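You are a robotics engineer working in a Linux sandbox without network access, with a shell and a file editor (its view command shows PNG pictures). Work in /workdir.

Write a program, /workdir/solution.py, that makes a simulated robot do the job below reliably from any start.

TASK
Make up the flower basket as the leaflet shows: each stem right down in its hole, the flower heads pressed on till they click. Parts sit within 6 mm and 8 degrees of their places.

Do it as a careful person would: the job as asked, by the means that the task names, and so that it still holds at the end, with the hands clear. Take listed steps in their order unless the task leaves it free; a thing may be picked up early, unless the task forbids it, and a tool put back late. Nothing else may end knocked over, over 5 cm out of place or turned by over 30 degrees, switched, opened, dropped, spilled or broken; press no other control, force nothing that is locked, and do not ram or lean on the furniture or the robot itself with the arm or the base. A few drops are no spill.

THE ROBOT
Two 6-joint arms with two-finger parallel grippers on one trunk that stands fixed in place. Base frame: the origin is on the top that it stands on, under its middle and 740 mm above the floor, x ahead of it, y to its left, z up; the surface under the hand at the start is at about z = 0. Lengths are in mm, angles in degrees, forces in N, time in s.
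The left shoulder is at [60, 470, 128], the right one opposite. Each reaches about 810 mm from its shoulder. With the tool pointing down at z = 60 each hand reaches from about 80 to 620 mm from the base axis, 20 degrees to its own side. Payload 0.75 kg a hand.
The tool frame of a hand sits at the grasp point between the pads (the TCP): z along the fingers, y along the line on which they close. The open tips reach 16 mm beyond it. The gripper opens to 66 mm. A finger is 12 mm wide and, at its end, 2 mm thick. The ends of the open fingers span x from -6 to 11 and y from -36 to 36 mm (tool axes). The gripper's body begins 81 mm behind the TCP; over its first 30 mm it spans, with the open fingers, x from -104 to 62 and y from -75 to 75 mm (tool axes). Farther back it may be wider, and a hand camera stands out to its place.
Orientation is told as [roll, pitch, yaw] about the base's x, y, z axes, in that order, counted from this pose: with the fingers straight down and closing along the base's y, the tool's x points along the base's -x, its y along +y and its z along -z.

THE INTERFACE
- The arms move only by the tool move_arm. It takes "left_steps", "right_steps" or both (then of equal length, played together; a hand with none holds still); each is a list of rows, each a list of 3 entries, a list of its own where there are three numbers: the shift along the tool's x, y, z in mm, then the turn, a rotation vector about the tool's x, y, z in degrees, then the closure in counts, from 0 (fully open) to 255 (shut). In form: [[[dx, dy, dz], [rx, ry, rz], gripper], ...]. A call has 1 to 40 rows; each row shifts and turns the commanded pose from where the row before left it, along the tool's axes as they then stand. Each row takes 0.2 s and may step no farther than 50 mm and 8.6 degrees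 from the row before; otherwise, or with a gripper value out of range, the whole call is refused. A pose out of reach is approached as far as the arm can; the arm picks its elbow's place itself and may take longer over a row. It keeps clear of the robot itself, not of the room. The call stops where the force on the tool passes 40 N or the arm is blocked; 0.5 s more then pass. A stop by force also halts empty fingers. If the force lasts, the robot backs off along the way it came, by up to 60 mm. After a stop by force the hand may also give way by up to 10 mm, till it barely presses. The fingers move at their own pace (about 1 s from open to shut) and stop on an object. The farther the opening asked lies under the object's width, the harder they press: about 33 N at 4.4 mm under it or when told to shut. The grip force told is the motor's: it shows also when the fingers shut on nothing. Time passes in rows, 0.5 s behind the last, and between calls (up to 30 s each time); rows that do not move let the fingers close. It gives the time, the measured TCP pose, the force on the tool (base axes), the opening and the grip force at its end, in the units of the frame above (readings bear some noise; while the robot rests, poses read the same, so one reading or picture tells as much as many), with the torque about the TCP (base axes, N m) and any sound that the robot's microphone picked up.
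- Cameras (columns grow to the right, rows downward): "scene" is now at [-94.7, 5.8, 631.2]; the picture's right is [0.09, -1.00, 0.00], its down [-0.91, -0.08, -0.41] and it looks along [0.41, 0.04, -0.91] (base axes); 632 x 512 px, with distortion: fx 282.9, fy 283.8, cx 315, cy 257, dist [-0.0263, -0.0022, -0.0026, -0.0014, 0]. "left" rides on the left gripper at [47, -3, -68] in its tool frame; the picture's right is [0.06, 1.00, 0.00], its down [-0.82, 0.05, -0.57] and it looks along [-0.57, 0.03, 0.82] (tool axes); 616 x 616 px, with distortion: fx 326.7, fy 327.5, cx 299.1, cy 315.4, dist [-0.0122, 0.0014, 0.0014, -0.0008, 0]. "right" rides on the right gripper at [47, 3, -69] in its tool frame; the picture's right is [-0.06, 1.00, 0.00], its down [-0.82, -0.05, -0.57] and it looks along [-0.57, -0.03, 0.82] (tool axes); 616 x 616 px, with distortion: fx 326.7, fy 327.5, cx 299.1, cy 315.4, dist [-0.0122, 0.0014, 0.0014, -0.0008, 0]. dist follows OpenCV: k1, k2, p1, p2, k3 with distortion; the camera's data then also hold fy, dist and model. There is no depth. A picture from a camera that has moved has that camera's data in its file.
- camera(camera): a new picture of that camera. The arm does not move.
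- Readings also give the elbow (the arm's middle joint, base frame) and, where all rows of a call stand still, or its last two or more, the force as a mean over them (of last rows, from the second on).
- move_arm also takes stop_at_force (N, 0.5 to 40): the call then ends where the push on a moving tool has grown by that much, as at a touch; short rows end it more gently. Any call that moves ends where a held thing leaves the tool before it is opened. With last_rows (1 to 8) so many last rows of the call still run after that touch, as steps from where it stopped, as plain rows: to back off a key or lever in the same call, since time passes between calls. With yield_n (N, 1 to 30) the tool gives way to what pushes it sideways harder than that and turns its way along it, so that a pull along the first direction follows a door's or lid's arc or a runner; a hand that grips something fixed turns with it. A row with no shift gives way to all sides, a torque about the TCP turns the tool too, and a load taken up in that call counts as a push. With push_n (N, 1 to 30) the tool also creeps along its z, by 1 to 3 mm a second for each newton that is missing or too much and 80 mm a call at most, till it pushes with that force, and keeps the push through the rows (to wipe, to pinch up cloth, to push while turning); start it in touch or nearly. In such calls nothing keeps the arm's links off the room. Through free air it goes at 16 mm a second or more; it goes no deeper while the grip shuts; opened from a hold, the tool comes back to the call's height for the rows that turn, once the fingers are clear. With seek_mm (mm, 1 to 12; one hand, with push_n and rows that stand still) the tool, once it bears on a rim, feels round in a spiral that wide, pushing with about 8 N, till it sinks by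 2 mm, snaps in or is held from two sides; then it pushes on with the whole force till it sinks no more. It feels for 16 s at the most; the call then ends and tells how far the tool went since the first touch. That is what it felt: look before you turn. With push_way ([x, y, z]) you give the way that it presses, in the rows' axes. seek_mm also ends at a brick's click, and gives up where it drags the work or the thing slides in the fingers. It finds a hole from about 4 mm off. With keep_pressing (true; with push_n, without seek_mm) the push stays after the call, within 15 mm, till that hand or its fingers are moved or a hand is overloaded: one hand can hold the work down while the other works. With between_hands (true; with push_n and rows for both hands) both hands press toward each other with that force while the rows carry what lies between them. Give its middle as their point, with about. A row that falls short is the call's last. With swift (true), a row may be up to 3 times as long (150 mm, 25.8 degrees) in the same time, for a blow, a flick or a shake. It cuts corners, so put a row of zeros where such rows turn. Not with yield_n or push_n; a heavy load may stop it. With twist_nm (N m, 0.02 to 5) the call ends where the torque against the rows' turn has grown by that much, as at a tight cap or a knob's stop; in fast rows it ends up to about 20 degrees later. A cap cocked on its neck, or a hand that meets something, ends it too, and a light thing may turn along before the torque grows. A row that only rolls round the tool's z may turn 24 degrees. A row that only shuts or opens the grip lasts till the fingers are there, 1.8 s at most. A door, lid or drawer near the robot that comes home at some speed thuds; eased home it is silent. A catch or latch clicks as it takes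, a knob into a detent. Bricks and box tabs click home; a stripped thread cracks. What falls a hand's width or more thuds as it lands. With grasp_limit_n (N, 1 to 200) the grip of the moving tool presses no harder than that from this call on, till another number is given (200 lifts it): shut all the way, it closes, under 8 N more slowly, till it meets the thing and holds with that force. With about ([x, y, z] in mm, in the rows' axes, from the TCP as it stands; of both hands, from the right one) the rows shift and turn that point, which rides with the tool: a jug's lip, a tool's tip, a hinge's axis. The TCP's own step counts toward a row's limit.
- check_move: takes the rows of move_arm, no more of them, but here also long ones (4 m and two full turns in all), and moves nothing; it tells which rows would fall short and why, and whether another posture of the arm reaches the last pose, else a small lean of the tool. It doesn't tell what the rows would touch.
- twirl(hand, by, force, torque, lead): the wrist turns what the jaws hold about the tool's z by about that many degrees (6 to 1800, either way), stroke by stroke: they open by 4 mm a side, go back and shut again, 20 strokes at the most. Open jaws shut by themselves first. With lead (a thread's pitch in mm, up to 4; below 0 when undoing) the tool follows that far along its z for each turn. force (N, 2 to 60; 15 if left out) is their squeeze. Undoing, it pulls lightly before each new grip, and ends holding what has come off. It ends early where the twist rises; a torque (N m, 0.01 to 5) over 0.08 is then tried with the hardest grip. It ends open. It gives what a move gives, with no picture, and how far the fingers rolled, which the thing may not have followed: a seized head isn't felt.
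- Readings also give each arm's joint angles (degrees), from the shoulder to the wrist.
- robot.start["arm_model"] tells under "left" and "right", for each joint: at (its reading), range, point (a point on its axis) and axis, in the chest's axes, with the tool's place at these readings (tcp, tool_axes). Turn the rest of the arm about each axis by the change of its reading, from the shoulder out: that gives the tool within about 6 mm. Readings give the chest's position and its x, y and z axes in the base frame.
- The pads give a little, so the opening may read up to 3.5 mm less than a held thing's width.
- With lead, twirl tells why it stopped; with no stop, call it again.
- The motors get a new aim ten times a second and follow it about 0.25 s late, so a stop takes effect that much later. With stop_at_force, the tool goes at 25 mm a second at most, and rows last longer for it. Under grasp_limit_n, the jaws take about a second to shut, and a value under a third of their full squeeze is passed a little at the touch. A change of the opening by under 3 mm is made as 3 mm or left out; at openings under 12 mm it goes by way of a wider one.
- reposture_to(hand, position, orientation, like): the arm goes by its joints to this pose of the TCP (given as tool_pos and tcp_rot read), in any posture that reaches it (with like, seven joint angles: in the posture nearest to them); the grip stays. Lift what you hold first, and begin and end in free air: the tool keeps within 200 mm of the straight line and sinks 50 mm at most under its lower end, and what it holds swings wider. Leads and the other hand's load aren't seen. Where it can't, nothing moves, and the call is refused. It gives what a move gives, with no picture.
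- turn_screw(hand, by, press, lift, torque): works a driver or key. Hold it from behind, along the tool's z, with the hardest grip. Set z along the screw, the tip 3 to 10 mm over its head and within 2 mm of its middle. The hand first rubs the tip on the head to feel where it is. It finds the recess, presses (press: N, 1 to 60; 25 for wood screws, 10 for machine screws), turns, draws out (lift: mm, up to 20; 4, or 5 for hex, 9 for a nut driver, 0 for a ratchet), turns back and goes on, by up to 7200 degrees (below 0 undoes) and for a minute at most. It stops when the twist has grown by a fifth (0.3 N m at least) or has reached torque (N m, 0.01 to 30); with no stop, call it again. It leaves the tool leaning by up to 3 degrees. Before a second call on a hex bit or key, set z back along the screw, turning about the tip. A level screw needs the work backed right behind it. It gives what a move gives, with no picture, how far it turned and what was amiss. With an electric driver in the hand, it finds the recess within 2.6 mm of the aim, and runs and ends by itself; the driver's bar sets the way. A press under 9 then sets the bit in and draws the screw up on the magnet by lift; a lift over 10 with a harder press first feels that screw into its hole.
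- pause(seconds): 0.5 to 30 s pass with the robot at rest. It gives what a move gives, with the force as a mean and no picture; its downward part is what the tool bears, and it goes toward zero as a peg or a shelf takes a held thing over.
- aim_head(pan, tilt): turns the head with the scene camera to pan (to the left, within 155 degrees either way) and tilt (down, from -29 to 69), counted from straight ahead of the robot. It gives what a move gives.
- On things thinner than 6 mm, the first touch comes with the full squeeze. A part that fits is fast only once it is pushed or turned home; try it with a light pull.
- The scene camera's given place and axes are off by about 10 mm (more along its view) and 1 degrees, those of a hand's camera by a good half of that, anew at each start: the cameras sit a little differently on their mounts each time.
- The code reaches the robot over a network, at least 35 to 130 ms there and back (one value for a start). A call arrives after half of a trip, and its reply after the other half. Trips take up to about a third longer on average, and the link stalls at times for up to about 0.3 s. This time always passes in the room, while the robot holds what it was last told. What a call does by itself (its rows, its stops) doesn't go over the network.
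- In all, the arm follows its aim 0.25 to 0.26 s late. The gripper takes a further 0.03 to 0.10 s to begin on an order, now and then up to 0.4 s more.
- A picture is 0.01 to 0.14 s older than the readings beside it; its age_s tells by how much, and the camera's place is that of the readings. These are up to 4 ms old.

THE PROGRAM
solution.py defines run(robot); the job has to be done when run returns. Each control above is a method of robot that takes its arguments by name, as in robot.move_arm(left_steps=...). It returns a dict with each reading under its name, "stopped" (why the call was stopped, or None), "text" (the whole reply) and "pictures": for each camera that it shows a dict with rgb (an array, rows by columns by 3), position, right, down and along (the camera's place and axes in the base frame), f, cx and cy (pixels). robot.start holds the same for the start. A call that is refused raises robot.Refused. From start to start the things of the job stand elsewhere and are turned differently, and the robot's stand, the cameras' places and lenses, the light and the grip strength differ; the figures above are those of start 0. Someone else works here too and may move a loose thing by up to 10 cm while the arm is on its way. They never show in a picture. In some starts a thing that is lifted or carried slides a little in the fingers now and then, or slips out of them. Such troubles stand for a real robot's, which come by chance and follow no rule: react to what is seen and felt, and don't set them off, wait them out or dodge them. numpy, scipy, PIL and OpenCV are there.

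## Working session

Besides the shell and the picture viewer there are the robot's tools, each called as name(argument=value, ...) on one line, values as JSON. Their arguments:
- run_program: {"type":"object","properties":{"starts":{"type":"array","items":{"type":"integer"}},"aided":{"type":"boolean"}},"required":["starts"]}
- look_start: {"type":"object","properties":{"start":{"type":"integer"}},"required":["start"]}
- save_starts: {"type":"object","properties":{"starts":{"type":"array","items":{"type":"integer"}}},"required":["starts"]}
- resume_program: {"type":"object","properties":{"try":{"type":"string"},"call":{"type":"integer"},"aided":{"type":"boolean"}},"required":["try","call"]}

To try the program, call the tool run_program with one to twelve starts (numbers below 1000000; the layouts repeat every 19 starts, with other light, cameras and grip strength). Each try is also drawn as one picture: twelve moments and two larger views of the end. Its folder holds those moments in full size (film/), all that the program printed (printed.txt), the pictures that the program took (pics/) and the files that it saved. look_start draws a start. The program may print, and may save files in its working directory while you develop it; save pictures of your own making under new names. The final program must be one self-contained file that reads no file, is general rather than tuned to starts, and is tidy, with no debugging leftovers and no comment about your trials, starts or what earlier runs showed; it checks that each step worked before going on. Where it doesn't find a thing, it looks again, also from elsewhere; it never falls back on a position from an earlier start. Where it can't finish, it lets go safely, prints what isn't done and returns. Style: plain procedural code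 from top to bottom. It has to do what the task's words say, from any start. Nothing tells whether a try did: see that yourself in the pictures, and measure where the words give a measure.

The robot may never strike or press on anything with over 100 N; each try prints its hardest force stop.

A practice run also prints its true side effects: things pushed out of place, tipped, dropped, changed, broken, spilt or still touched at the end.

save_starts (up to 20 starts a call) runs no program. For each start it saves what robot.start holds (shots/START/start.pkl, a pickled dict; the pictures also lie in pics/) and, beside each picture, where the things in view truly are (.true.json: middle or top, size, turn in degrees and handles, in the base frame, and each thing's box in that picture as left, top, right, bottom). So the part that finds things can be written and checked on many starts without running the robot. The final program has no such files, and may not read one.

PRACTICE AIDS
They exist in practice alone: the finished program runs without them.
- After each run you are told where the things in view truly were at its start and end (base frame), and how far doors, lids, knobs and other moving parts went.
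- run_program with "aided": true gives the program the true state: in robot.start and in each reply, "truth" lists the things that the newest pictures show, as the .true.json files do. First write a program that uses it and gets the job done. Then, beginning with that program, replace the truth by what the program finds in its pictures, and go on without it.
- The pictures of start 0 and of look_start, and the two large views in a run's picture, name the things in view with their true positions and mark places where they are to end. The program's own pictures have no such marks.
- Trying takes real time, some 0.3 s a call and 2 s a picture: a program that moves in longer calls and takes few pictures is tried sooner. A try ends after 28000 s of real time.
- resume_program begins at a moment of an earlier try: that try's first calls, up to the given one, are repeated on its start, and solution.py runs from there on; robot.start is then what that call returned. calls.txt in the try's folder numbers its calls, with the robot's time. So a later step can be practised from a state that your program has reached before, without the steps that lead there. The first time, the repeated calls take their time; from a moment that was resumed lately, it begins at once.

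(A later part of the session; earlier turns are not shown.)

```bash
cd /workdir && cat src/10_geometry.py src/20_arm.py src/30_camera.py
```

```text
"""Makes up the flower basket: sprigs, short stems, long stems, cosmos heads, pompom heads, lily.

Lengths are in mm and angles in degrees. A pose is a 4 x 4 matrix in the base frame.
A part's pose has its origin at the part's foot and its z along the part's axis.
"""
from functools import lru_cache

import cv2
import numpy as np
from scipy import ndimage
from scipy.optimize import least_squares
from scipy.spatial import ConvexHull
from scipy.spatial.transform import Rotation

# ---------------------------------------------------------------- geometry

UP = np.array([0.0, 0.0, 1.0])
SIDE = {"left": -1, "right": 1}
OTHER = {"left": "right", "right": "left"}
SHOULDER = {"left": np.array([60.0, 470.0, 128.1]), "right": np.array([60.0, -470.0, 128.1])}
UPPER_ARM = np.array([59.55, 0.0, 300.0])
FOREARM = 300.0
HAND = 199.7
JOINT_LOW = np.array([-168, -98, 22, -168, -98, -170])
JOINT_HIGH = np.array([168, 66, 168, 168, 121, 170])


def norm(v):
    return np.linalg.norm(v, axis=-1)


def unit(v):
    return v / (norm(v)[..., None] + 1e-12)


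def shift(v):
    v = np.asarray(v, float)
    pose = np.tile(np.eye(4), v.shape[:-1] + (1, 1))
    pose[..., :3, 3] = v
    return pose


def turn(axis, angle):
    """Turn about the x, y or z axis (0, 1, 2)."""
    angle = np.radians(angle)
    i, j = (axis + 1) % 3, (axis + 2) % 3
    pose = np.tile(np.eye(4), np.shape(angle) + (1, 1))
    pose[..., i, i] = pose[..., j, j] = np.cos(angle)
    pose[..., j, i] = np.sin(angle)
    pose[..., i, j] = -np.sin(angle)
    return pose


def twist(step):
    """Pose made of a shift and a rotation vector."""
    pose = shift(step[:3])
    pose[:3, :3] = Rotation.from_rotvec(step[3:], degrees=True).as_matrix()
    return pose


def untwist(pose):
    return np.r_[pose[:3, 3], Rotation.from_matrix(pose[:3, :3]).as_rotvec(degrees=True)]


def inverse(pose):
    return np.linalg.inv(pose)


def place(pose, points):
    """Points of a pose's own frame in the frame that the pose is given in."""
    points = np.asarray(points, float)
    if points.ndim == 1:
        return pose[..., :3, :3] @ points + pose[..., :3, 3]
    return points @ np.swapaxes(pose[..., :3, :3], -1, -2) + pose[..., None, :3, 3]


def origin(pose):
    return pose[..., :3, 3]


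def axis_of(pose):
    return pose[..., :3, 2]


def along(point, direction):
    """Pose at a point with its z along a direction."""
    direction = unit(np.asarray(direction, float))
    heading = np.degrees(np.arctan2(direction[..., 1], direction[..., 0]))
    return shift(point) @ turn(2, heading) @ turn(1, angle_between(direction, UP))


def angle_between(a, b):
    return np.degrees(np.arccos(np.clip((unit(a) * unit(b)).sum(-1), -1, 1)))


def bearing(v):
    return np.degrees(np.arctan2(v[..., 1], v[..., 0]))


def wrap(angle, period=360):
    return (angle + period / 2) % period - period / 2


def pointing(heading, lean):
    """Tool axes with the fingers leaning from straight down toward a heading."""
    return turn(2, heading) @ turn(1, 180 - np.asarray(lean, float))


def grid(*ranges):
    return [values.ravel() for values in np.meshgrid(*ranges, indexing="ij")]


def arm_frames(hand, joints):
    """Poses of the upper arm, the forearm, the wrist and the tool."""
    q, side = np.moveaxis(np.asarray(joints, float), -1, 0), SIDE[hand]
    upper = shift(SHOULDER[hand]) @ turn(2, side * q[0]) @ turn(1, q[1])
    fore = upper @ shift(UPPER_ARM) @ turn(1, q[2]) @ turn(2, side * q[3])
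    wrist = fore @ shift(FOREARM * UP) @ turn(1, q[4])
    return upper, fore, wrist, wrist @ turn(2, side * q[5]) @ shift(HAND * UP)


def tool_at(hand, joints):
    return arm_frames(hand, joints)[3]


def joints_for(hand, tool, like=None):
    """Joint angles for tool poses, with the wrist nearest to `like`; NaN where out of reach."""
    side, upper = SIDE[hand], norm(UPPER_ARM)
    wrist = origin(tool) - HAND * axis_of(tool) - SHOULDER[hand]
    span, crank = norm(wrist), angle_between(UPPER_ARM, UP)
    with np.errstate(invalid="ignore"):
        elbow = np.degrees(np.arccos((span**2 - upper**2 - FOREARM**2) / (2 * upper * FOREARM)))
        lift = np.degrees(np.arccos((span**2 + upper**2 - FOREARM**2) / (2 * upper * span)))
    waist, pitch = bearing(wrist), angle_between(wrist, UP) - lift
    rest = np.swapaxes(turn(2, waist) @ turn(1, pitch + elbow), -1, -2) @ tool
    joints = np.stack([side * waist, pitch - crank, elbow + crank, side * bearing(axis_of(rest)),
                       angle_between(axis_of(rest), UP), side * bearing(rest[..., 2, :2] * [-1, 1])], -1)
    flipped = wrap(joints * [1, 1, 1, 1, -1, 1] + [0, 0, 0, 180, 0, 180])
    roll = 0 if like is None else np.asarray(like)[..., 3]
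    joints = np.where((abs(flipped[..., 3] - roll) < abs(joints[..., 3] - roll))[..., None], flipped, joints)
    allowed = ((joints >= JOINT_LOW) & (joints <= JOINT_HIGH)).all(-1)
    return np.where(allowed[..., None], joints, np.nan)


def joint_step(hand, joints, tool):
    """Least change of the joints that brings the tool to a nearby pose."""
    poses = tool_at(hand, joints + np.vstack([np.zeros(6), 0.01 * np.eye(6)]))
    back = inverse(poses[0])
    slopes = np.array([untwist(back @ pose) / 0.01 for pose in poses[1:]]).T
    return np.linalg.solve(slopes.T @ slopes + 0.02 * np.eye(6), slopes.T @ untwist(back @ tool))


# ---------------------------------------------------------------- driving the arms

FULL_OPENING = 66.0
FRICTION_PLAY = np.array([0.13, 0.62, 0.40, 0.12, 0.12, 0.05])
COMPLIANCE = np.array([0.2, 0.225, 0.2, 0.2, 0.15, 0.2])
STILL = [0.0, 0.0, 0.0]

ARM = {}
WORLD = {}


class Trouble(Exception):
    """A step did not go as planned."""


def read_pose(reply, hand):
    roll, pitch, yaw = reply[hand + "_tcp_rot"]
    return shift(reply[hand + "_tool_pos"]) @ turn(2, yaw) @ turn(1, pitch) @ turn(0, roll) @ turn(1, 180)


def joint_error(hand, joints):
    """How far the joints truly stand from their readings."""
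    calibration = ARM[hand]["calibration"]
    return calibration[:6] + calibration[12] * reach_of(hand, joints)[..., None] * np.eye(6)[1]


def reach_of(hand, joints):
    """How far the hand is from the shoulder, as a share of the usual distance less one."""
    middle = place(tool_at(hand, joints), [0, 0, -150])
    return norm((middle - SHOULDER[hand])[..., :2]) / 500 - 1


def sag(hand, joints):
    """How far the joints sink below their command."""
    return (np.array([0, 1.1, 0.42, 0, 0.1, 0]) + 1.1 * reach_of(hand, joints)[..., None] * np.eye(6)[1])


def take_readings(reply):
    for hand, arm in ARM.items():
        coarse = np.delete(np.array(reply[hand + "_joint angles"], float), 2)
        arm["read"] = coarse + joint_step(hand, coarse, read_pose(reply, hand))
        arm["width"] = reply[hand + "_width"]
        arm["force"] = np.array(reply[hand + "_force"], float)
    WORLD["snaps"] += "snap" in str(reply.get("heard"))
    return reply


def joints_now(hand):
    return ARM[hand]["read"] + joint_error(hand, ARM[hand]["read"])


def tool_now(hand):
    return tool_at(hand, joints_now(hand))


def resync(hand):
    """After a stop the arm is commanded to stay where it is."""
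    arm = ARM[hand]
    arm["command"] = tool_at(hand, arm["read"] - sag(hand, arm["read"]))
    arm["aim"], arm["play"] = joints_now(hand), np.zeros(6)


def command_for(hand, joints, force=STILL):
    """Tool pose to command for the joints to end at given angles, ahead of their sag and friction."""
    arm = ARM[hand]
    arm["play"] = np.clip(arm["play"] + (joints - arm["aim"]) / 0.03, -1, 1)
    arm["aim"] = joints
    lead = FRICTION_PLAY * arm["play"] - sag(hand, joints) + strain(hand, joints, force)
    return tool_at(hand, joints - joint_error(hand, joints) + lead)


def swing(robot, hand, joints):
    """Moves the arm by its joints. Returns why it stopped, or None."""
    arm = ARM[hand]
    command = command_for(hand, joints)
    position = origin(command).round(1)
    yaw, pitch, roll = Rotation.from_matrix((command @ turn(1, 180))[:3, :3]).as_euler("ZYX", degrees=True).round(1)
    reply = robot.reposture_to(hand=hand, position=position.tolist(), orientation=[roll, pitch, yaw],
                               like=np.insert(joints, 2, 0).tolist())
    arm["command"] = shift(position) @ turn(2, yaw) @ turn(1, pitch) @ turn(0, roll) @ turn(1, 180)
    if take_readings(reply)["stopped"]:
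        resync(hand)
    return reply["stopped"]


def levers(hand, joints, point=STILL):
    """How far a point of the tool goes for one degree of each joint."""
    points = place(tool_at(hand, joints + np.vstack([np.zeros(6), 0.01 * np.eye(6)])), point)
    return (points[1:] - points[0]) / 0.01


def strain(hand, joints, force):
    """How far the joints must be commanded beyond their place for the tool to exert a force."""
    return COMPLIANCE * (np.degrees(levers(hand, joints)) @ force) / 1000


def follow(robot, hand, path, rest=1, forces=None, **options):
    """Leads the joints along a path. Returns why the arm stopped, or None."""
    arm, rows = ARM[hand], []
    for joints, force in zip(path, np.zeros((len(path), 3)) if forces is None else forces):
        command = command_for(hand, joints, force)
        step = untwist(inverse(arm["command"]) @ command)
        for left in range(int(max(norm(step[:3]) / 48, norm(step[3:]) / 8.3)) + 1, 0, -1):
            step = (untwist(inverse(arm["command"]) @ command) / left).round(1)
            rows.append([step[:3].tolist(), step[3:].tolist(), arm["closure"]])
            arm["command"] = arm["command"] @ twist(step)
    rows += [[STILL, STILL, arm["closure"]]] * rest
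    for first in range(0, len(rows), 40):
        reply = take_readings(robot.move_arm(**{hand + "_steps": rows[first:first + 40]}, **options))
        if reply["stopped"]:
            resync(hand)
            return reply["stopped"]
    return None


def line_path(hand, start, goal, step, like):
    """Joints along a straight line of the tool; NaN where it leaves the arm's reach."""
    way = untwist(inverse(start) @ goal)
    count = int(max(norm(way[:3]), 4 * norm(way[3:])) / step) + 1
    path = []
    for share in np.arange(1, count + 1) / count:
        like = joints_for(hand, start @ twist(way * share), like)
        path.append(like)


def move_straight(robot, hand, goal, step=10.0, **options):
    aim = ARM[hand]["aim"]
    path = line_path(hand, tool_at(hand, aim), goal, step, aim)
    if np.isnan(path).any():
        raise Trouble("a straight move is out of reach")
    return follow(robot, hand, path, **options)


def nudge(robot, hand, point, target, step=2.5):
    """Takes a point of the tool to a target close by. Small sideways misses are made good by the wrist,
    which has the least friction. Returns what is left of the miss."""
    aim = ARM[hand]["aim"]
    miss = target - place(tool_now(hand), point)
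    fine = miss * [1, 1, 0] * (norm(miss[:2]) < 3)
    slopes = levers(hand, aim, point)[:, :2]
    shares = slopes * np.array([0.05, 0, 0.01, 1, 1, 0.5])[:, None]
    correction = np.interp(norm(fine), [0.5, 2], [0.45, 0.85]) * shares @ np.linalg.solve(slopes.T @ shares, fine[:2])
    rise = miss[2] - correction @ levers(hand, aim, point)[:, 2]
    way = np.r_[(miss - fine)[:2], rise * (abs(rise) > 1.2)]
    path = line_path(hand, tool_at(hand, aim), shift(way) @ tool_at(hand, aim), step, aim) + correction
    if np.isnan(path).any() or follow(robot, hand, path):
        raise Trouble("the hand could not be set in place")
    return target - place(tool_now(hand), point)


def set_opening(robot, hand, opening, squeeze=200):
    arm = ARM[hand]
    arm["closure"] = int(np.clip(round(255 * (1 - opening / FULL_OPENING)), 0, 255))
    take_readings(robot.move_arm(**{hand + "_steps": [[STILL, STILL, arm["closure"]]]}, grasp_limit_n=squeeze))
    return arm["width"]


def wake(robot):
    """Sets up the books that are kept on both arms."""
    start = robot.start
    WORLD.clear()
    WORLD.update(snaps=0, parts=[], rng=np.random.default_rng(0))
    for hand in SIDE:
        axes = np.array(start["arm_model"][hand]["tool_axes"]).T
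        tool = shift(start[hand + "_tool_pos"])
        tool[:3, :3] = Rotation.from_matrix(axes).as_matrix()
        ARM[hand] = {"calibration": np.zeros(13), "closure": 0, "holds": None,
                     "mount": inverse(tool) @ given_camera(start["pictures"][hand])}
    take_readings(start)
    for hand in SIDE:
        resync(hand)


# ---------------------------------------------------------------- cameras

def given_camera(picture):
    pose = shift(picture["position"])
    axes = np.array([picture["right"], picture["down"], picture["along"]]).T
    pose[:3, :3] = Rotation.from_matrix(axes).as_matrix()
    return pose


def camera_mount(hand):
    """True pose of a hand's camera in the tool frame."""
    calibration, mount = ARM[hand]["calibration"], ARM[hand]["mount"]
    return shift(origin(mount)) @ twist(calibration[6:12]) @ shift(-origin(mount)) @ mount


def locate_view(view):
    """Works out where the camera truly was."""
    hand = view["camera"]
    if hand == "scene":
        view["pose"] = view["given"] @ WORLD.get("head_error", np.eye(4))
    else:
        view["tool"] = tool_at(hand, view["read"] + joint_error(hand, view["read"]))
        view["pose"] = view["tool"] @ camera_mount(hand)
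    return view


def make_view(camera, picture):
    view = {"camera": camera, "rgb": np.asarray(picture["rgb"], np.uint8), "given": given_camera(picture),
            "focal": np.array([picture["f"], picture.get("fy", picture["f"])]),
            "centre": np.array([picture["cx"], picture["cy"]]),
            "dist": np.array(picture.get("dist", np.zeros(5)), float)}
    if camera != "scene":
        arm = ARM[camera]
        view["read"] = arm["read"] + joint_step(camera, arm["read"], view["given"] @ inverse(arm["mount"]))
        view["opening"] = arm["width"]
    return locate_view(view)


def look(robot, camera):
    return make_view(camera, robot.camera(camera=camera)["pictures"][camera])


def project(view, points):
    """Pixels of points; far outside the picture for those that the camera cannot see."""
    local = (np.asarray(points, float) - origin(view["pose"])) @ view["pose"][:3, :3]
    depth = np.maximum(local[..., 2], 1e-3)
    x, y = np.clip(local[..., 0] / depth, -2, 2), np.clip(local[..., 1] / depth, -2, 2)
    k1, k2, p1, p2, k3 = view["dist"]
    r2 = x * x + y * y
    gain = 1 + np.minimum(r2, 3) * (k1 + np.minimum(r2, 3) * (k2 + np.minimum(r2, 3) * k3))
    bent = np.stack([x * gain + 2 * p1 * x * y + p2 * (r2 + 2 * x * x),
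                     y * gain + 2 * p2 * x * y + p1 * (r2 + 2 * y * y)], -1)
    return np.where(local[..., 2:] > 5, bent * view["focal"] + view["centre"], -999)


def camera_rays(view, pixels):
    """Rays through pixels, in the camera's own frame, at unit depth."""
    matrix = np.array([[view["focal"][0], 0, view["centre"][0]], [0, view["focal"][1], view["centre"][1]], [0, 0, 1]])
    pixels = np.asarray(pixels, float).reshape(-1, 1, 2)
    if not len(pixels):
        return np.zeros((0, 3))
    flat = cv2.undistortPoints(pixels, matrix, view["dist"]).reshape(-1, 2)
    return np.c_[flat, np.ones(len(flat))]


def at_height(view, pixels, height):
    """Points at a height that the pixels show; NaN for rays that do not go down to it."""
    rays, eye = camera_rays(view, pixels) @ view["pose"][:3, :3].T, origin(view["pose"])
    with np.errstate(divide="ignore"):
        lengths = (height - eye[2]) / rays[:, 2]
    return eye + rays * np.where((lengths > 0) & (lengths < 3000), lengths, np.nan)[:, None]


def in_picture(view, pixels, border=1):
    size = np.array(view["rgb"].shape[1::-1])
    return ((pixels >= border) & (pixels <= size - 1 - border)).all(-1)


def sample(image, pixels):
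    """Values of an image between its pixels."""
    flat = np.asarray(pixels, np.float32).reshape(-1, 2)
    padded = np.resize(flat, (len(flat) // 1000 + 1, 1000, 2))
    values = cv2.remap(image, padded, None, cv2.INTER_LINEAR, borderMode=cv2.BORDER_REPLICATE)
    return values.reshape((-1,) + image.shape[2:])[:len(flat)].reshape(pixels.shape[:-1] + image.shape[2:])
```

```bash
cd /workdir && cat src/40_calibrate.py src/50_things.py
```

```text
# ---------------------------------------------------------------- the basket's holes and self-calibration

HOLE_LEVEL = 53.5
HOLE_RINGS = {"lily": (0, [0]), "long stem": (34.95, [0, 120, 240]),
              "short stem": (55.9, [60, 180, 300]), "leaf sprig": (61.8, [0, 120, 240])}
HOLE_KINDS = [kind for kind, (_, angles) in HOLE_RINGS.items() for _ in angles]
HOLES = np.array([place(turn(2, angle), [radius, 0, HOLE_LEVEL])
                  for radius, angles in HOLE_RINGS.values() for angle in angles])
# Outline of the open fingers as a hand's camera sees it: back, end and inner edge, in the tool frame.
FINGER_EDGES = np.array([[[16.8, -50.7, -25], [8.5, -33.33, 16]], [[8.0, -33, 16], [-1.85, -33, 16]],
                         [[-1.88, -32.96, 16], [-18.2, -37.0, -35]], [[16.7, 51.1, -25], [8.04, 35.02, 16]],
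                         [[8.0, 32.93, 16], [-1.85, 32.93, 16]], [[-1.79, 32.9, 16], [-17.3, 36.4, -35]]])
CALIBRATION_SPREAD = np.r_[1.2, 1.2, 1.2, 3, 3, 4, 6, 6, 6, 0.6, 0.6, 0.6, 0.4]


def hole_pixels(view):
    """Middles of the small dark spots that have foam all round them."""
    green = cv2.GaussianBlur(view["rgb"][..., 1].astype(np.float32), (0, 0), 0.6)
    small = view["camera"] == "scene"
    ground = cv2.medianBlur(view["rgb"], 11 if small else 31).astype(np.float32) + 1
    foam = (ground[..., 1] > 1.08 * ground[..., 0]) & (ground[..., 1] > 1.17 * ground[..., 2])
    shade, gap = green / ground[..., 1], 2 if small else 4
    labels, _ = ndimage.label((shade < (0.75 if small else 0.62)) & foam)
    found = []
    for label, box in enumerate(ndimage.find_objects(labels), 1):
        if min(box[0].start, box[1].start) <= gap or box[0].stop + gap >= len(green) \
                or box[1].stop + gap >= green.shape[1]:
            continue
        box = tuple(slice(side.start - gap - 1, side.stop + gap + 1) for side in box)
        spot = labels[box] == label
        distance = ndimage.distance_transform_edt(~spot)
        around = shade[box][(distance > gap - 0.5) & (distance <= gap + 1)]
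        if (1 if small else 6) <= spot.sum() <= 600 and np.percentile(around, 8) > 0.8:
            weight = np.clip((0.85 if small else 0.75) - shade[box], 0, 0.3) * (distance <= 2)
            found.append(np.array(ndimage.center_of_mass(weight))[::-1] + [box[1].start, box[0].start])
    return np.array(found).reshape(-1, 2)


def match_holes(view, pixels, near, tolerance, scales=(1.0,)):
    """Lays the pattern of holes over dark spots. Returns the basket's pose and the (spot, hole) pairs."""
    spots = at_height(view, pixels, HOLE_LEVEL) @ [1, 1j, 0]
    kept = np.nonzero(abs(spots - near @ [1, 1j, 0]) < 190)[0][:30]
    if len(kept) < 3:
        return None, []
    spots, holes = spots[kept], HOLES @ [1, 1j, 0]
    i, j, a, b = grid(range(len(spots)), range(len(spots)), range(len(holes)), range(len(holes)))
    wanted = (i < j) & (a != b)
    i, j, a, b = i[wanted], j[wanted], a[wanted], b[wanted]
    spin = (spots[j] - spots[i]) / (holes[b] - holes[a])
    wanted = (abs(spin) > min(scales) - 0.04) & (abs(spin) < max(scales) + 0.04)
    if not wanted.any():
        return None, []
    spin, middle = spin[wanted], (spots[i] - spin * holes[a])[wanted]
    gaps = abs(spots[None, :, None] - (middle[:, None] + spin[:, None] * holes)[:, None])
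    best = np.argmin(np.minimum(gaps.min(1), tolerance).sum(1))
    pairs = [(kept[gaps[best, :, hole].argmin()], hole) for hole in range(len(holes))
             if gaps[best, :, hole].min() < tolerance]
    return shift([middle[best].real, middle[best].imag, 0]) @ turn(2, np.angle(spin[best], deg=True)), pairs


def finger_outline(views):
    """Rays to points on each of FINGER_EDGES, from pictures that have only the fingers in common."""
    image = np.percentile([view["rgb"].mean(2) for view in views], 70, axis=0).astype(np.float32)
    half, third = len(image) // 2, len(image) // 3
    dark, light = np.percentile(image[half:], [12, 80])
    mask = ndimage.binary_opening(image < dark + 0.35 * (light - dark), iterations=2)
    mask[:third] = mask[-third // 2:] = False
    labels, _ = ndimage.label(mask)
    fingers = [np.argwhere(labels == label)[:, ::-1].astype(float)
               for label in np.argsort(-np.bincount(labels.ravel())[1:])[:2] + 1]
    edges = []
    for pixels, side in zip(sorted(fingers, key=lambda p: p[:, 0].mean()), (1, -1)):
        near = pixels[np.argmax(pixels @ [0.8 * side, -1])]
        far = pixels[np.argmax(pixels @ [side, 0.1])]
        root = max(pixels[pixels[:, 1] == far[1] + 200], key=lambda p: side * p[0])
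        back = min(pixels[pixels[:, 0] == near[0] - 130 * side], key=lambda p: p[1])
        for start, end, shares in ((back, near, np.linspace(0, 0.9, 12)), (near, far, np.linspace(0.2, 0.8, 5)),
                                   (far, root, np.linspace(0.05, 1, 12))):
            outward = side * unit(end - start)[::-1] * [1, -1]
            points, offsets = start + np.outer(shares, end - start), np.linspace(-5, 5, 41)
            rise = np.diff(sample(image, points[:, None] + np.outer(offsets, outward))).clip(0) ** 2 + 1e-9
            found = rise @ (offsets[1:] - 0.125) / rise.sum(1)
            edges.append(camera_rays(views[0], points + np.outer(found, outward)))
    return edges


def basket_pose(values):
    return shift([values[0], values[1], 0]) @ turn(2, values[2])


def basket_values(pose):
    return np.r_[origin(pose)[:2], bearing(pose[:3, 0])]


def hole_misses(view, basket):
    """Pixels by which the holes that a view shows miss those of the basket."""
    return (project(view, place(basket, HOLES[view["holes"]])) - view["spots"]).ravel()


def fit_calibration(basket, views, outlines):
    """Fits joint offsets, camera mounts and the basket's pose. Returns the pose and the usual miss in pixels."""
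    def misses(values):
        found = []
        for hand, calibration in zip(SIDE, values[:26].reshape(2, 13)):
            ARM[hand]["calibration"] = calibration
            found.append(0.3 * calibration / CALIBRATION_SPREAD)
            for edge, rays in zip(FINGER_EDGES, outlines[hand]):
                plane = np.cross(*place(inverse(camera_mount(hand)), edge))
                found.append(200 * rays @ plane / norm(plane[:2]))
        return np.concatenate(found + [hole_misses(locate_view(view), basket_pose(values[26:])) for view in views])

    values = np.r_[np.zeros(26), basket_values(basket)]
    for loss, scale in (("soft_l1", 5.0), ("cauchy", 0.6)):
        values = least_squares(misses, values, loss=loss, f_scale=scale, max_nfev=25).x
    return basket_pose(values[26:]), np.median(abs(misses(values)))


# ---------------------------------------------------------------- shapes of the things

def round_piece(colour, *profile, bore=0, solid=True):
    """Piece that is round about z, given by the (height, radius) pairs of a convex profile."""
    heights, radii = np.array(profile, float).T
    ring = np.exp(2j * np.pi * np.arange(24) / 24)
    corners = np.array([[r * c.real, r * c.imag, h] for h, r in profile for c in ring])
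    rim = np.c_[np.r_[bore, radii, bore, bore], np.r_[heights[0], heights, heights[-1], heights[0]]]
    rim = rim if bore else rim[:-1]
    normals = unit(np.diff(rim, axis=0)[:, ::-1] * [1, -1])
    return {"colour": colour, "corners": corners, "profile": (heights, radii), "solid": solid,
            "normals": normals, "levels": (normals * rim[1:]).sum(1)}


def flat_piece(colour, corners, solid=True):
    """Convex piece with flat faces."""
    corners = np.array(corners, float)
    faces = np.unique(ConvexHull(corners).equations.round(4), axis=0)
    return {"colour": colour, "corners": corners, "solid": solid, "normals": faces[:, :3], "levels": -faces[:, 3]}


def block(colour, length, depth, height, x=0, y=0, solid=True):
    corners = grid([x - length / 2, x + length / 2], [y - depth / 2, y + depth / 2], [0, height])
    return flat_piece(colour, np.transpose(corners), solid)


def stem_pieces(colour, collar):
    return [round_piece(colour, (0, 2.8), (collar - 21, 2.8)),
            round_piece(colour, (collar - 21, 2.8), (collar - 14, 5.8), (collar, 5.8)),
            round_piece(colour, (collar, 1.8), (collar + 7, 1.8))]


LEAFLET_FACE = turn(1, 31)
SHAPES = {
    "leaf sprig": [round_piece("pine", (0, 2.7), (38, 2.7)),
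                   round_piece("leaf", (38, 3), (50, 10.5), (64, 13), (77, 12), (87, 4))],
    "short stem": stem_pieces("lime", 72),
    "long stem": stem_pieces("pine", 102),
    "cosmos head": [round_piece("lime", (0, 7.6), (9, 7.6)), round_piece("orange", (9, 7.6), (20, 22), (25, 22))],
    "pompom head": [round_piece("lime", (0, 7.6), (9, 7.6)),
                    round_piece("yellow", *[(24 - 16 * np.cos(a), 16 * np.sin(a)) for a in np.linspace(0.2, 2.94, 9)])],
    "lily": [round_piece("lime", (0, 2.8), (136, 2.8)), round_piece("pale", (136, 3), (170, 20))],
    "basket": [round_piece("foam", (58, 71), (58.1, 71), solid=False), round_piece(None, (0, 76), (55, 80)),
               round_piece(None, (50, 80), (62, 80), bore=73)],
    "rack": [block("wood", 209, 168, 34)],
    "tray": [block("blue", 226, 168, 14, solid=False), block(None, 226, 168, 4), block(None, 5, 168, 14, x=-110),
             block(None, 5, 168, 14, x=110), block(None, 226, 5, 14, y=-81), block(None, 226, 5, 14, y=81)],
    "leaflet": [flat_piece(None, [[x, y, z] for y in (-213, 213) for x, z in ((0, 0), (156, 259), (160, 0))])],
}
FURNITURE = ("basket", "rack", "tray", "leaflet")
LENGTH = {kind: max(piece["corners"][:, 2].max() for piece in pieces) for kind, pieces in SHAPES.items()}
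BOUND = {kind: max(norm(piece["corners"] - LENGTH[kind] / 2 * UP).max() for piece in pieces)
         for kind, pieces in SHAPES.items()}


def radius_at(kind, heights):
    return np.max([np.interp(heights, *piece["profile"], left=0, right=0) for piece in SHAPES[kind]], axis=0)


def middle(thing):
    return place(thing["pose"], LENGTH[thing["kind"]] / 2 * UP)


def distance_to(things, points, limit=60.0):
    """Distance from points to the nearest of the things, up to a limit; below zero inside."""
    flat = points.reshape(-1, 3)
    found = np.full(len(flat), limit)
    squares = (flat * flat).sum(1)
    for thing in things:
        centre = middle(thing)
        near = np.nonzero(squares - flat @ (2 * centre) < (BOUND[thing["kind"]] + limit) ** 2 - centre @ centre)[0]
        if not len(near):
            continue
        local = (flat[near] - origin(thing["pose"])) @ thing["pose"][:3, :3]
        polar = np.c_[np.hypot(local[:, 0], local[:, 1]), local[:, 2]]
        for piece in SHAPES[thing["kind"]]:
            if piece["solid"]:
                beyond = piece["normals"] @ (polar if "profile" in piece else local).T - piece["levels"][:, None]
                found[near] = np.minimum(found[near], beyond.max(0))
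    return found.reshape(points.shape[:-1])


def furniture():
    return [WORLD[kind] for kind in FURNITURE if kind in WORLD]


def standing_things(*but):
    """All known things that no hand holds."""
    left_out = list(but) + [arm["holds"] for arm in ARM.values()]
    return [thing for thing in furniture() + WORLD["parts"] if all(thing is not other for other in left_out)]


def parts_of(kind):
    return [part for part in WORLD["parts"] if part["kind"] == kind]


def buried(part):
    """Length of the part's foot that sits in a hole."""
    heights = np.arange(0, 40.0)
    inside = distance_to(furniture(), place(part["pose"], np.outer(heights, UP))) < 0
    return heights[inside].max() + 1 if inside.sum() > 8 and axis_of(part["pose"])[2] > 0.9 else 0
```

```bash
cd /workdir && cat src/55_vision.py
```

```text
# ---------------------------------------------------------------- colours

# Each colour is made of stretches in the plane of log(green / red) and log(green / blue): their ends, their width,
# and the most green that they may have as a share of the table's.
COLOURS = {"foam": [(0.21 + 0.34j, 0.25 + 0.41j, 0.10, 9)], "wood": [(-0.22 + 0.29j, -0.31 + 0.43j, 0.09, 9)],
           "blue": [(-0.14j, 0.17 - 0.23j, 0.08, 9)], "yellow": [(-0.12 + 0.62j, -0.16 + 2j, 0.17, 9)],
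           "orange": [(-0.75 + 0.85j, -0.8 + 2j, 0.36, 9)], "leaf": [(0.5 + 0.8j, 1 + 1.9j, 0.3, 9)],
           "lime": [(0.17 + 0.7j, 0.36 + 1.3j, 0.22, 9), (0.65j, 0.1 + 1.3j, 0.14, 0.75)],
           "pine": [(0.24 + 0.42j, 0.7 + 0.8j, 0.18, 0.68), (0.65j, 0.3 + 0.8j, 0.25, 0.48)],
           "pale": [(-0.07 + 0.12j, -0.04 + 0.3j, 0.09, 9)], "print": [(0.08 + 0.18j, 0.4 + 0.6j, 0.14, 9)]}


def table_white(view):
    """The table's colour, by which the camera's colour cast and brightness are told."""
    pixels = project(view, np.transpose(grid(np.arange(120, 440, 12.0), np.arange(-480, 480, 12.0), [0])))
    colours = sample(view["rgb"], pixels[in_picture(view, pixels)]).astype(float)
    return np.median(colours[(np.ptp(colours, axis=1) < 0.25 * colours.max(1)) & (colours.max(1) > 60)], axis=0)


def tint(view, colour):
    """Map of how well the pixels match a colour, from 0 to 1. "black" is the robot itself."""
    maps = view.setdefault("maps", {})
    if not maps:
        image = cv2.GaussianBlur(view["rgb"].astype(np.float32), (0, 0), 0.7)
        maps["balanced"] = (image + 4) / (WORLD["white"][view["camera"]] + 4).astype(np.float32)
        red, green, blue = cv2.split(maps["balanced"])
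        maps["hue"] = np.log(green / red) + 1j * np.log(green / blue)
        maps["black"] = ((green < 0.36) & (abs(maps["hue"]) < 0.25)).astype(np.float32)
    if colour not in maps:
        match = 0
        for start, end, width, brightest in COLOURS[colour]:
            share = ((maps["hue"] - start) / (end - start)).real.clip(0, 1)
            off = abs(maps["hue"] - start - share * (end - start)) / width
            match = np.maximum(match, np.minimum(2 - 1.5 * off, 0.5 + 5 * (brightest - maps["balanced"][..., 1])))
        maps[colour] = (match.clip(0, 1) * (1 - maps["black"])).astype(np.float32)
    return maps[colour]


def votes(view, colour, points):
    """1 where points show a colour, -1 where they do not and 0 where the view cannot tell."""
    key = "votes " + colour
    if key not in view.get("maps", {}):
        image = (2 * tint(view, colour) - 1) * (1 - tint(view, "black")) * (1 - view.get("explained", 0))
        image[[0, -1]] = image[:, [0, -1]] = 0
        view["maps"][key] = image.astype(np.float32)
    return sample(view["maps"][key], project(view, points))


def climb(score, poses, spread, frame=None, rounds=6, keep=8):
    """Improves the best of some poses by ever smaller random steps about a frame that rides with them."""
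    frame = np.eye(4) if frame is None else frame
    for share in 0.62 ** np.arange(rounds):
        poses = poses[np.argsort(-score(poses))[:keep]]
        steps = WORLD["rng"].normal(size=(480 // len(poses), 6)) * spread * share
        moves = shift(steps[:, :3]) @ turn(0, steps[:, 3]) @ turn(1, steps[:, 4]) @ turn(2, steps[:, 5])
        poses = np.concatenate([poses, (poses[:, None] @ frame @ moves @ inverse(frame)).reshape(-1, 4, 4)])
    scores = score(poses)
    return poses[np.argmax(scores)], scores.max()


# ---------------------------------------------------------------- fitting outlines

def hull_of(view, pose, piece):
    """Corners of a piece that lie on its outline in a view, and their pixels."""
    corners = place(pose, piece["corners"])
    pixels = project(view, corners)
    order = cv2.convexHull(pixels.astype(np.float32), returnPoints=False).ravel()
    return (corners[order], pixels[order]) if pixels.min() > -900 else (corners[:0], pixels[:0])


def hidden(view, points, things):
    """Which points lie in or behind one of the things."""
    rays = unit(origin(view["pose"]) - points)
    return distance_to(things, points[:, None] + rays[:, None] * np.arange(2, 170, 3.0)[:, None], 2.0).min(1) < 0


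def outline(view, thing, others):
    """For each piece of a thing: its colour, points on its visible outline and their outward normals."""
    pieces = [piece for piece in SHAPES[thing["kind"]] if piece["colour"]]
    hulls = [hull_of(view, thing["pose"], piece) for piece in pieces]
    for piece, (corners, pixels) in zip(pieces, hulls):
        if len(corners) < 3:
            continue
        sides = np.roll(pixels, -1, 0) - pixels
        marks = np.r_[0, np.cumsum(norm(sides))]
        at = np.arange(0.5, marks[-1], max(2.5, marks[-1] / 70))
        index = np.searchsorted(marks, at) - 1
        share = (at - marks[index]) / norm(sides[index])
        points = corners[index] + share[:, None] * (np.roll(corners, -1, 0) - corners)[index]
        normals, spots = unit(sides[index])[:, ::-1] * [1, -1], project(view, points)
        free = in_picture(view, spots, 4) & ~hidden(view, points, others)
        for _, other in hulls:
            if other is not pixels and len(other) > 2:
                free &= [cv2.pointPolygonTest(other.astype(np.float32), tuple(spot), True) < -1
                         for spot in spots + 1.5 * normals]
        if free.any():
            yield piece["colour"], points[free], normals[free]


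def find_edges(view, colour, spots, normals, reach):
    """Where along the normals a colour ends. Returns the offsets and their worth: 0 where there is no edge and
    NaN where the robot is in the way."""
    offsets = np.arange(-round(reach) - 3, round(reach) + 3.1, 0.5)
    lines = spots[:, None] + normals[:, None] * offsets[:, None]
    match, black = sample(tint(view, colour), lines), sample(tint(view, "black"), lines)
    step = ndimage.correlate1d(match, np.r_[[0.2] * 5, 0, 0, 0, [-0.2] * 5], axis=1, mode="nearest")
    step *= ndimage.maximum_filter1d(black, 13, axis=1) < 0.9
    step *= in_picture(view, lines, 2)
    best = np.argmax(step * np.exp(-0.4 * (offsets / reach) ** 2), axis=1)
    change = norm(np.gradient(sample(tint(view, "balanced"), lines), axis=1)) ** 2 + 1e-9
    change *= abs(offsets - offsets[best, None]) < 1.6
    worth = step[np.arange(len(best)), best]
    blocked = black[:, abs(offsets) <= 3].max(1) > 0.9
    return change @ offsets / change.sum(1), np.where(worth > 0.35, worth, np.where(blocked, np.nan, 0))


def sightings(view, thing, others, reach):
    """Points of a thing, picture normals, the levels along them at which they are seen, and each one's worth."""
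    reach = max(2.5, reach * view["focal"][0] / norm(middle(thing) - origin(view["pose"])))
    for colour, points, normals in outline(view, thing, others):
        spots = project(view, points)
        offsets, worth = find_edges(view, colour, spots, normals, reach)
        yield points, normals, (spots * normals).sum(1) + offsets, worth * EDGE_WEIGHT.get(colour, 1.0)
    if thing["kind"] == "basket":
        if "hole pixels" not in view:
            view["hole pixels"] = hole_pixels(view)
        for hole in place(thing["pose"], empty_holes()):
            gaps = norm(view["hole pixels"] - project(view, hole))
            if len(gaps) and gaps.min() < reach + 2:
                yield np.array([hole, hole]), np.eye(2), view["hole pixels"][gaps.argmin()], np.full(2, 4.0)


def empty_holes():
    filled = [part["hole"] for part in WORLD["parts"] if "hole" in part]
    return np.delete(HOLES, filled, axis=0)


EDGE_WEIGHT = {"foam": 0.15, "orange": 0.35, "pale": 0.3}


def fit(priors, views, reach, slack=None):
    """Moves things so that their outlines meet the edges in the views, within `reach` mm at first.
    priors: (thing, frame, spread) for each thing; it shifts and turns about that frame, by about its spread.
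    slack: for each view the spread of its camera's pose; those cameras are moved too."""
    movers = list(priors) + [(view, view["pose"], spread) for view, spread in zip(views, slack or [])]
    starts = [mover["pose"] for mover, _, _ in movers]
    spreads = np.concatenate([spread for _, _, spread in movers]) + 1e-4
    values = np.zeros(len(spreads))
    for reach in np.geomspace(reach, 1.2, 4):
        slopes, misses, weights = [np.zeros((0, len(values)))], [[]], [[]]
        for seen, view in enumerate(views, len(priors)):
            for index, (thing, _, _) in enumerate(priors):
                for points, normals, levels, worth in sightings(view, thing, standing_things(thing), reach):
                    level = (project(view, points) * normals).sum(1)
                    pull = np.transpose([(project(view, points + way) * normals).sum(1) - level for way in np.eye(3)])
                    rows = np.zeros((len(points), len(values)))
                    for moved, sign in [(index, 1)] + [(seen, -1)] * bool(slack):
                        frame = movers[moved][1]
                        spin = np.radians(np.cross(points - origin(frame), pull))
                        rows[:, 6 * moved:6 * moved + 6] = sign * np.c_[pull @ frame[:3, :3], spin @ frame[:3, :3]]
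                    slopes.append(rows), misses.append(levels - level), weights.append(np.nan_to_num(worth))
        slopes, misses, weights = np.concatenate(slopes), np.concatenate(misses), np.concatenate(weights)
        step = np.zeros(len(values))
        for scale in np.geomspace(2 * reach, 0.6 + 0.3 * reach, 6):
            trust = 0.25 * weights**2 / (1 + ((misses - slopes @ step) / scale) ** 2)
            step = np.linalg.solve(slopes.T @ (slopes * trust[:, None]) + np.diag(spreads**-2.0),
                                   slopes.T @ (trust * misses) - values / spreads**2)
        values += step
        for (mover, frame, _), start, moved in zip(movers, starts, values.reshape(-1, 6)):
            mover["pose"] = frame @ twist(moved) @ inverse(frame) @ start


def agreement(thing, views):
    """Share of a thing's visible outline that the views bear out."""
    good = total = 0
    for view in views:
        scale = view["focal"][0] / norm(middle(thing) - origin(view["pose"]))
        for colour, points, normals in outline(view, thing, standing_things(thing)):
            reach = max(2.5, scale * (4 if colour in ("leaf", "orange", "pale", "foam") else 1.8))
            worth = find_edges(view, colour, project(view, points), normals, reach)[1]
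            weight = 0.3 if colour == "pale" else 1
            good, total = good + weight * (worth > 0).sum(), total + weight * (worth >= 0).sum()
    return good / (total + 6)


# ---------------------------------------------------------------- finding the furniture

def frame_marks(length, depth, height, inset):
    along_x, along_y = np.linspace(-0.45, 0.45, 5) * length, np.linspace(-0.45, 0.45, 4) * depth
    return np.concatenate([np.transpose(grid(along_x, [inset - depth / 2, depth / 2 - inset], [height])),
                           np.transpose(grid([inset - length / 2, length / 2 - inset], along_y, [height]))])


def ring_marks(radius, height, count):
    return place(turn(2, np.arange(count) * 360 / count), [radius, 0, height])


LEAFLET_PRINTS = np.array([[0, 156, 221], [0, 53, 211], [0, -49, 215], [0, -151, 211], [0, 155, 121],
                           [0, 53, 121], [0, -49, 121], [0, 104, 40], [0, -99, 48]], float)
# Colour, points that show it and points that do not.
MARKS = {
    "basket": ("foam", np.r_[ring_marks(45, 58, 8), ring_marks(65, 58, 16)],
               np.r_[ring_marks(77, 58, 16), ring_marks(95, 58, 8)]),
    "rack": ("wood", np.r_[frame_marks(209, 168, 34, 25), frame_marks(209, 168, 34, 6)],
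             np.r_[frame_marks(209, 168, 17, -16), frame_marks(209, 168, 17, -30)]),
    "tray": ("blue", np.r_[frame_marks(226, 168, 10, 25), frame_marks(226, 168, 10, 6)],
             np.r_[frame_marks(226, 168, 10, -8), frame_marks(226, 168, 10, -25)]),
    "leaflet": ("print", place(LEAFLET_FACE, np.concatenate([LEAFLET_PRINTS + [0, y, 0] for y in (-12, 0, 12)])),
                place(LEAFLET_FACE, np.concatenate([LEAFLET_PRINTS + [0, y, z] for y, z in ((-42, 0), (42, 0), (30, -28))]))),
}
ON_TABLE = np.array([1, 1, 0, 0, 0, 1.0])


def find_furniture(kind, views, near=None, radius=120):
    """Best pose on the table, anywhere or near an earlier pose, and a score of up to 1."""
    colour, inside, outside = MARKS[kind]

    def score(poses, every=1):
        return np.mean([votes(view, colour, place(poses, inside[::every])).mean(-1)
                        - votes(view, colour, place(poses, outside[::every])).mean(-1) for view in views], 0) / 2

    if near is None:
        yaws = [0] if kind == "basket" else np.arange(-36, 37, 6) - 90 * (kind != "leaflet")
        x, y, yaw = grid(np.arange(120, 620, 14.0), np.arange(-440, 441, 14.0), yaws)
        poses = shift(np.c_[x, y, 0 * x]) @ turn(2, yaw)
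    else:
        x, y = grid(*[np.linspace(-radius, radius, 25)] * 2)
        poses = near @ shift(np.c_[x, y, 0 * x])
    poses = poses[np.argsort(-score(poses, 4))[:600]]
    return climb(score, poses, ON_TABLE * [8, 8, 0, 0, 0, 0 if kind == "basket" else 4])


def find_walls(view):
    """Where the table ends at the wall ahead and at the wall on the right."""
    tint(view, "black")
    greenness = view["maps"]["hue"].real.clip(-0.08, 0.02).astype(np.float32)
    steps, walls = np.arange(500, 900, 4.0), []
    for way, across in (([1, 0, 0], np.outer(np.arange(-520, -330, 8), [0, 1, 0])),
                        ([0, -1, 0], np.outer(np.arange(250, 620, 8), [1, 0, 0]))):
        profile = np.median(sample(greenness, project(view, np.outer(steps, way)[:, None] + across)), axis=1)
        walls.append(steps[np.argmin(ndimage.gaussian_filter1d(profile, 3, order=1))])
    return walls[0], -walls[1]


# ---------------------------------------------------------------- finding the parts

# Height along each part's axis and colour of its most telling spot.
MAIN_SPOT = {"leaf sprig": (62, "leaf"), "short stem": (63, "lime"), "long stem": (93, "pine"),
             "cosmos head": (18, "orange"), "pompom head": (24, "yellow"), "lily": (70, "lime")}
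# Where the parts are laid out, in the frame of the rack or the tray.
SLOTS = {"leaf sprig": ("rack", [(82.5, -58), (82.5, 0), (27.5, 58)]), "lily": ("rack", [(-27.5, 58)]),
         "short stem": ("rack", [(-82.5, -58), (-27.5, -58), (27.5, -58)]),
         "long stem": ("rack", [(-82.5, 0), (-27.5, 0), (27.5, 0)]),
         "cosmos head": ("tray", [(-70, -37), (0, -37), (70, -37)]),
         "pompom head": ("tray", [(-70, 37), (0, 37), (70, 37)])}
SLOT_LEVEL = 4.0


def silhouette_probes(kind, slant, count=14):
    """Points just inside and outside each colour of a part that is seen from the x side, at a slant to its axis.
    Returns the points and their weights for each colour."""
    onto = turn(1, slant)[:3, :3]
    pieces = sorted(SHAPES[kind], key=lambda piece: piece["corners"].mean(0) @ onto[:, 2])
    labels = np.zeros((120, 440), np.uint8)
    for label, piece in enumerate(pieces, 1):
        flat = (piece["corners"] @ onto[:, :2] * 2 + [380, 60]).round().astype(np.int32)
        cv2.fillConvexPoly(labels, cv2.convexHull(flat), label)
    outside, nearest = ndimage.distance_transform_edt(labels == 0, return_indices=True)
    owner, probes = labels[tuple(nearest)], {}
    spans = np.array([[0, 0]] + [piece["profile"][0][[0, -1]] for piece in pieces])
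    for colour in dict.fromkeys(piece["colour"] for piece in SHAPES[kind]):
        mine = np.isin(owner, [label for label, piece in enumerate(pieces, 1) if piece["colour"] == colour])
        inside = ndimage.distance_transform_edt(mine & (labels > 0))
        bands = [np.argwhere(band.T) for band in ((inside > 3) & (inside < 8), mine & (outside > 4) & (outside < 9))]
        pixels = np.concatenate([band[np.linspace(0, len(band) - 1, count).astype(int)] if len(band)
                                 else np.zeros((count, 2), int) for band in bands])
        flat = (pixels - [380, 60]) / 2
        heights = np.clip(flat[:, 0] / (onto[2, 0] - 1e-6), *spans[owner[pixels[:, 1], pixels[:, 0]]].T)
        weights = np.repeat([len(bands[0]), -0.5 * len(bands[1])], count) * EDGE_WEIGHT.get(colour, 1.0)
        probes[colour] = np.c_[flat, heights * onto[2, 2]] @ onto.T, weights
    return probes


@lru_cache(maxsize=None)
def probe_table(kind):
    """The probes of a part for slants in steps of 6 degrees."""
    rows = [silhouette_probes(kind, slant) for slant in range(0, 181, 6)]
    return {colour: [np.array([row[colour][i] for row in rows]) for i in (0, 1)] for colour in rows[0]}


def likeness(kind, poses, views, above=0):
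    """How much the views look like a part at each of the poses, up to 1. The part counts from a height on."""
    total, axis = 0, axis_of(poses)
    for view in views:
        back = origin(view["pose"]) - place(poses, MAIN_SPOT[kind][0] * UP)
        side = unit(np.cross(axis, back))
        axes, slant = np.stack([np.cross(side, axis), side, axis], 1), (angle_between(axis, back) / 6 + 0.5).astype(int)
        found = worth = 0
        for colour, (points, weights) in probe_table(kind).items():
            weights = (weights * (points[..., 2] > (above or -99)))[slant]
            found = found + (votes(view, colour, points[slant] @ axes + origin(poses)[:, None]) * weights).sum(1)
            worth = worth + abs(weights).sum(1)
        total = total + found / worth
    return total / len(views)


def settle(part, views, frame, spread):
    """Fits a part to views from a rough pose. It may shift and turn about a frame by about the spread.
    Returns how well the views agree with it."""
    kind, start, spread = part["kind"], part["pose"], np.asarray(spread, float)
    riding, above, main = inverse(start) @ frame, buried(part), MAIN_SPOT[kind][0] * UP

    def score(poses):
        moved = norm(place(poses, main) - place(start, main)) / max(spread[:3])
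        bent = angle_between(axis_of(poses), axis_of(start)) / max(spread[3:])
        return likeness(kind, poses, views, above) - 0.02 * (moved**2 + bent**2)

    part["pose"] = climb(score, start[None], spread, riding, rounds=4)[0]
    fit([(part, part["pose"] @ riding, spread)], views, 3)
    return agreement(part, views)


def settle_at_rest(part, views, play=4.0):
    """Fits a part that stands in a hole or rests on something."""
    if buried(part):
        return settle(part, views, part["pose"] @ shift(buried(part) * UP), [play, play, 0.7, 1.2, 1.2, 0])
    frame = shift(place(part["pose"], MAIN_SPOT[part["kind"]][0] * UP))
    return settle(part, views, frame, [1.3 * play, 1.3 * play, 0.8, 1.5, 1.5, 1.5 * play])


def standing_at(kind, pose, views):
    """The part that stands at about a pose, or None."""
    part = {"kind": kind, "pose": pose}
    if distance_to(WORLD["parts"], middle(part)) < 0:
        return None
    for view in views:
        mark_explained(view)
    part["slot"] = settle_at_rest(part, views, 3), likeness(kind, part["pose"][None], views, buried(part))[0]
    return part if sum(part["slot"]) > 1.0 else None


def mark_explained(view):
    """Blanks out the known parts, so that they are not found again."""
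    mask = np.zeros(view["rgb"].shape[:2], np.uint8)
    for part in WORLD["parts"]:
        for piece in SHAPES[part["kind"]]:
            pixels = hull_of(view, part["pose"], piece)[1]
            if len(pixels):
                cv2.fillConvexPoly(mask, pixels.round().astype(np.int32), 1)
    view["explained"] = cv2.dilate(mask, np.ones((5, 5), np.uint8))
    view["maps"] = {key: image for key, image in view.get("maps", {}).items() if not key.startswith("votes")}


def loose_pixels(view, kind):
    """Pixels of a part's main colour that no known part accounts for."""
    mask = (tint(view, MAIN_SPOT[kind][1]) > 0.8) & (view["explained"] == 0)
    return np.argwhere(ndimage.binary_opening(mask, np.ones((2, 2))))[:, ::-1]


def search(kind, views):
    """A part of a kind, lying any way, that is not yet known; or None."""
    rng, main = WORLD["rng"], MAIN_SPOT[kind][0]
    for view in views:
        mark_explained(view)
    anchors = []
    for view in views:
        pixels = rng.permutation(loose_pixels(view, kind))[:400]
        anchors += [at_height(view, pixels, height) for height in np.arange(3, 150, 3.0)]
    anchors = np.concatenate(anchors)
    anchors = anchors[~np.isnan(anchors[:, 0])]
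    support = sum(votes(view, MAIN_SPOT[kind][1], anchors) for view in views)
    anchors, support = anchors[support > 1.5], support[support > 1.5]
    free = (distance_to(furniture(), anchors) > 0) & (distance_to([WORLD["leaflet"]], anchors) > 7)
    if not free.any():
        return None
    anchors = anchors[free][np.argsort(-support[free] + rng.random(free.sum()))[:500]]

    def score(poses):
        ends = place(poses, np.outer([3, main, LENGTH[kind] - 3], UP))
        room = np.minimum(ends[..., 2], distance_to([WORLD["leaflet"]], ends) - 3)
        return likeness(kind, poses, views) - 0.05 * np.maximum(0, [1, radius_at(kind, main) / 2, 1] - room).sum(1)

    offsets = rng.uniform(10, 130, 20000) if kind == "lily" else rng.normal(main, 5, 20000)
    poses = along(rng.choice(anchors, 20000), rng.normal(size=(20000, 3))) @ shift(-offsets[:, None] * UP)
    scores, found = score(poses), []
    for _ in range(4):
        best = poses[np.argmax(scores)]
        same = (norm(origin(poses) - origin(best)) < 25) & (angle_between(axis_of(poses), axis_of(best)) < 45)
        pose = climb(score, poses[same][np.argsort(-scores[same])[:8]], [3, 3, 8, 9, 9, 0], shift(main * UP), 7)[0]
        part, scores[same] = {"kind": kind, "pose": pose}, -9
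        fit([(part, pose @ shift(main * UP), np.array([4, 4, 4, 8, 8, 0]))], views, 3)
        found.append((agreement(part, views) + score(part["pose"][None])[0], part))
    worth, part = max(found, key=lambda pair: pair[0])
    part["worth"] = worth
    return part if worth > 0.85 else None
```

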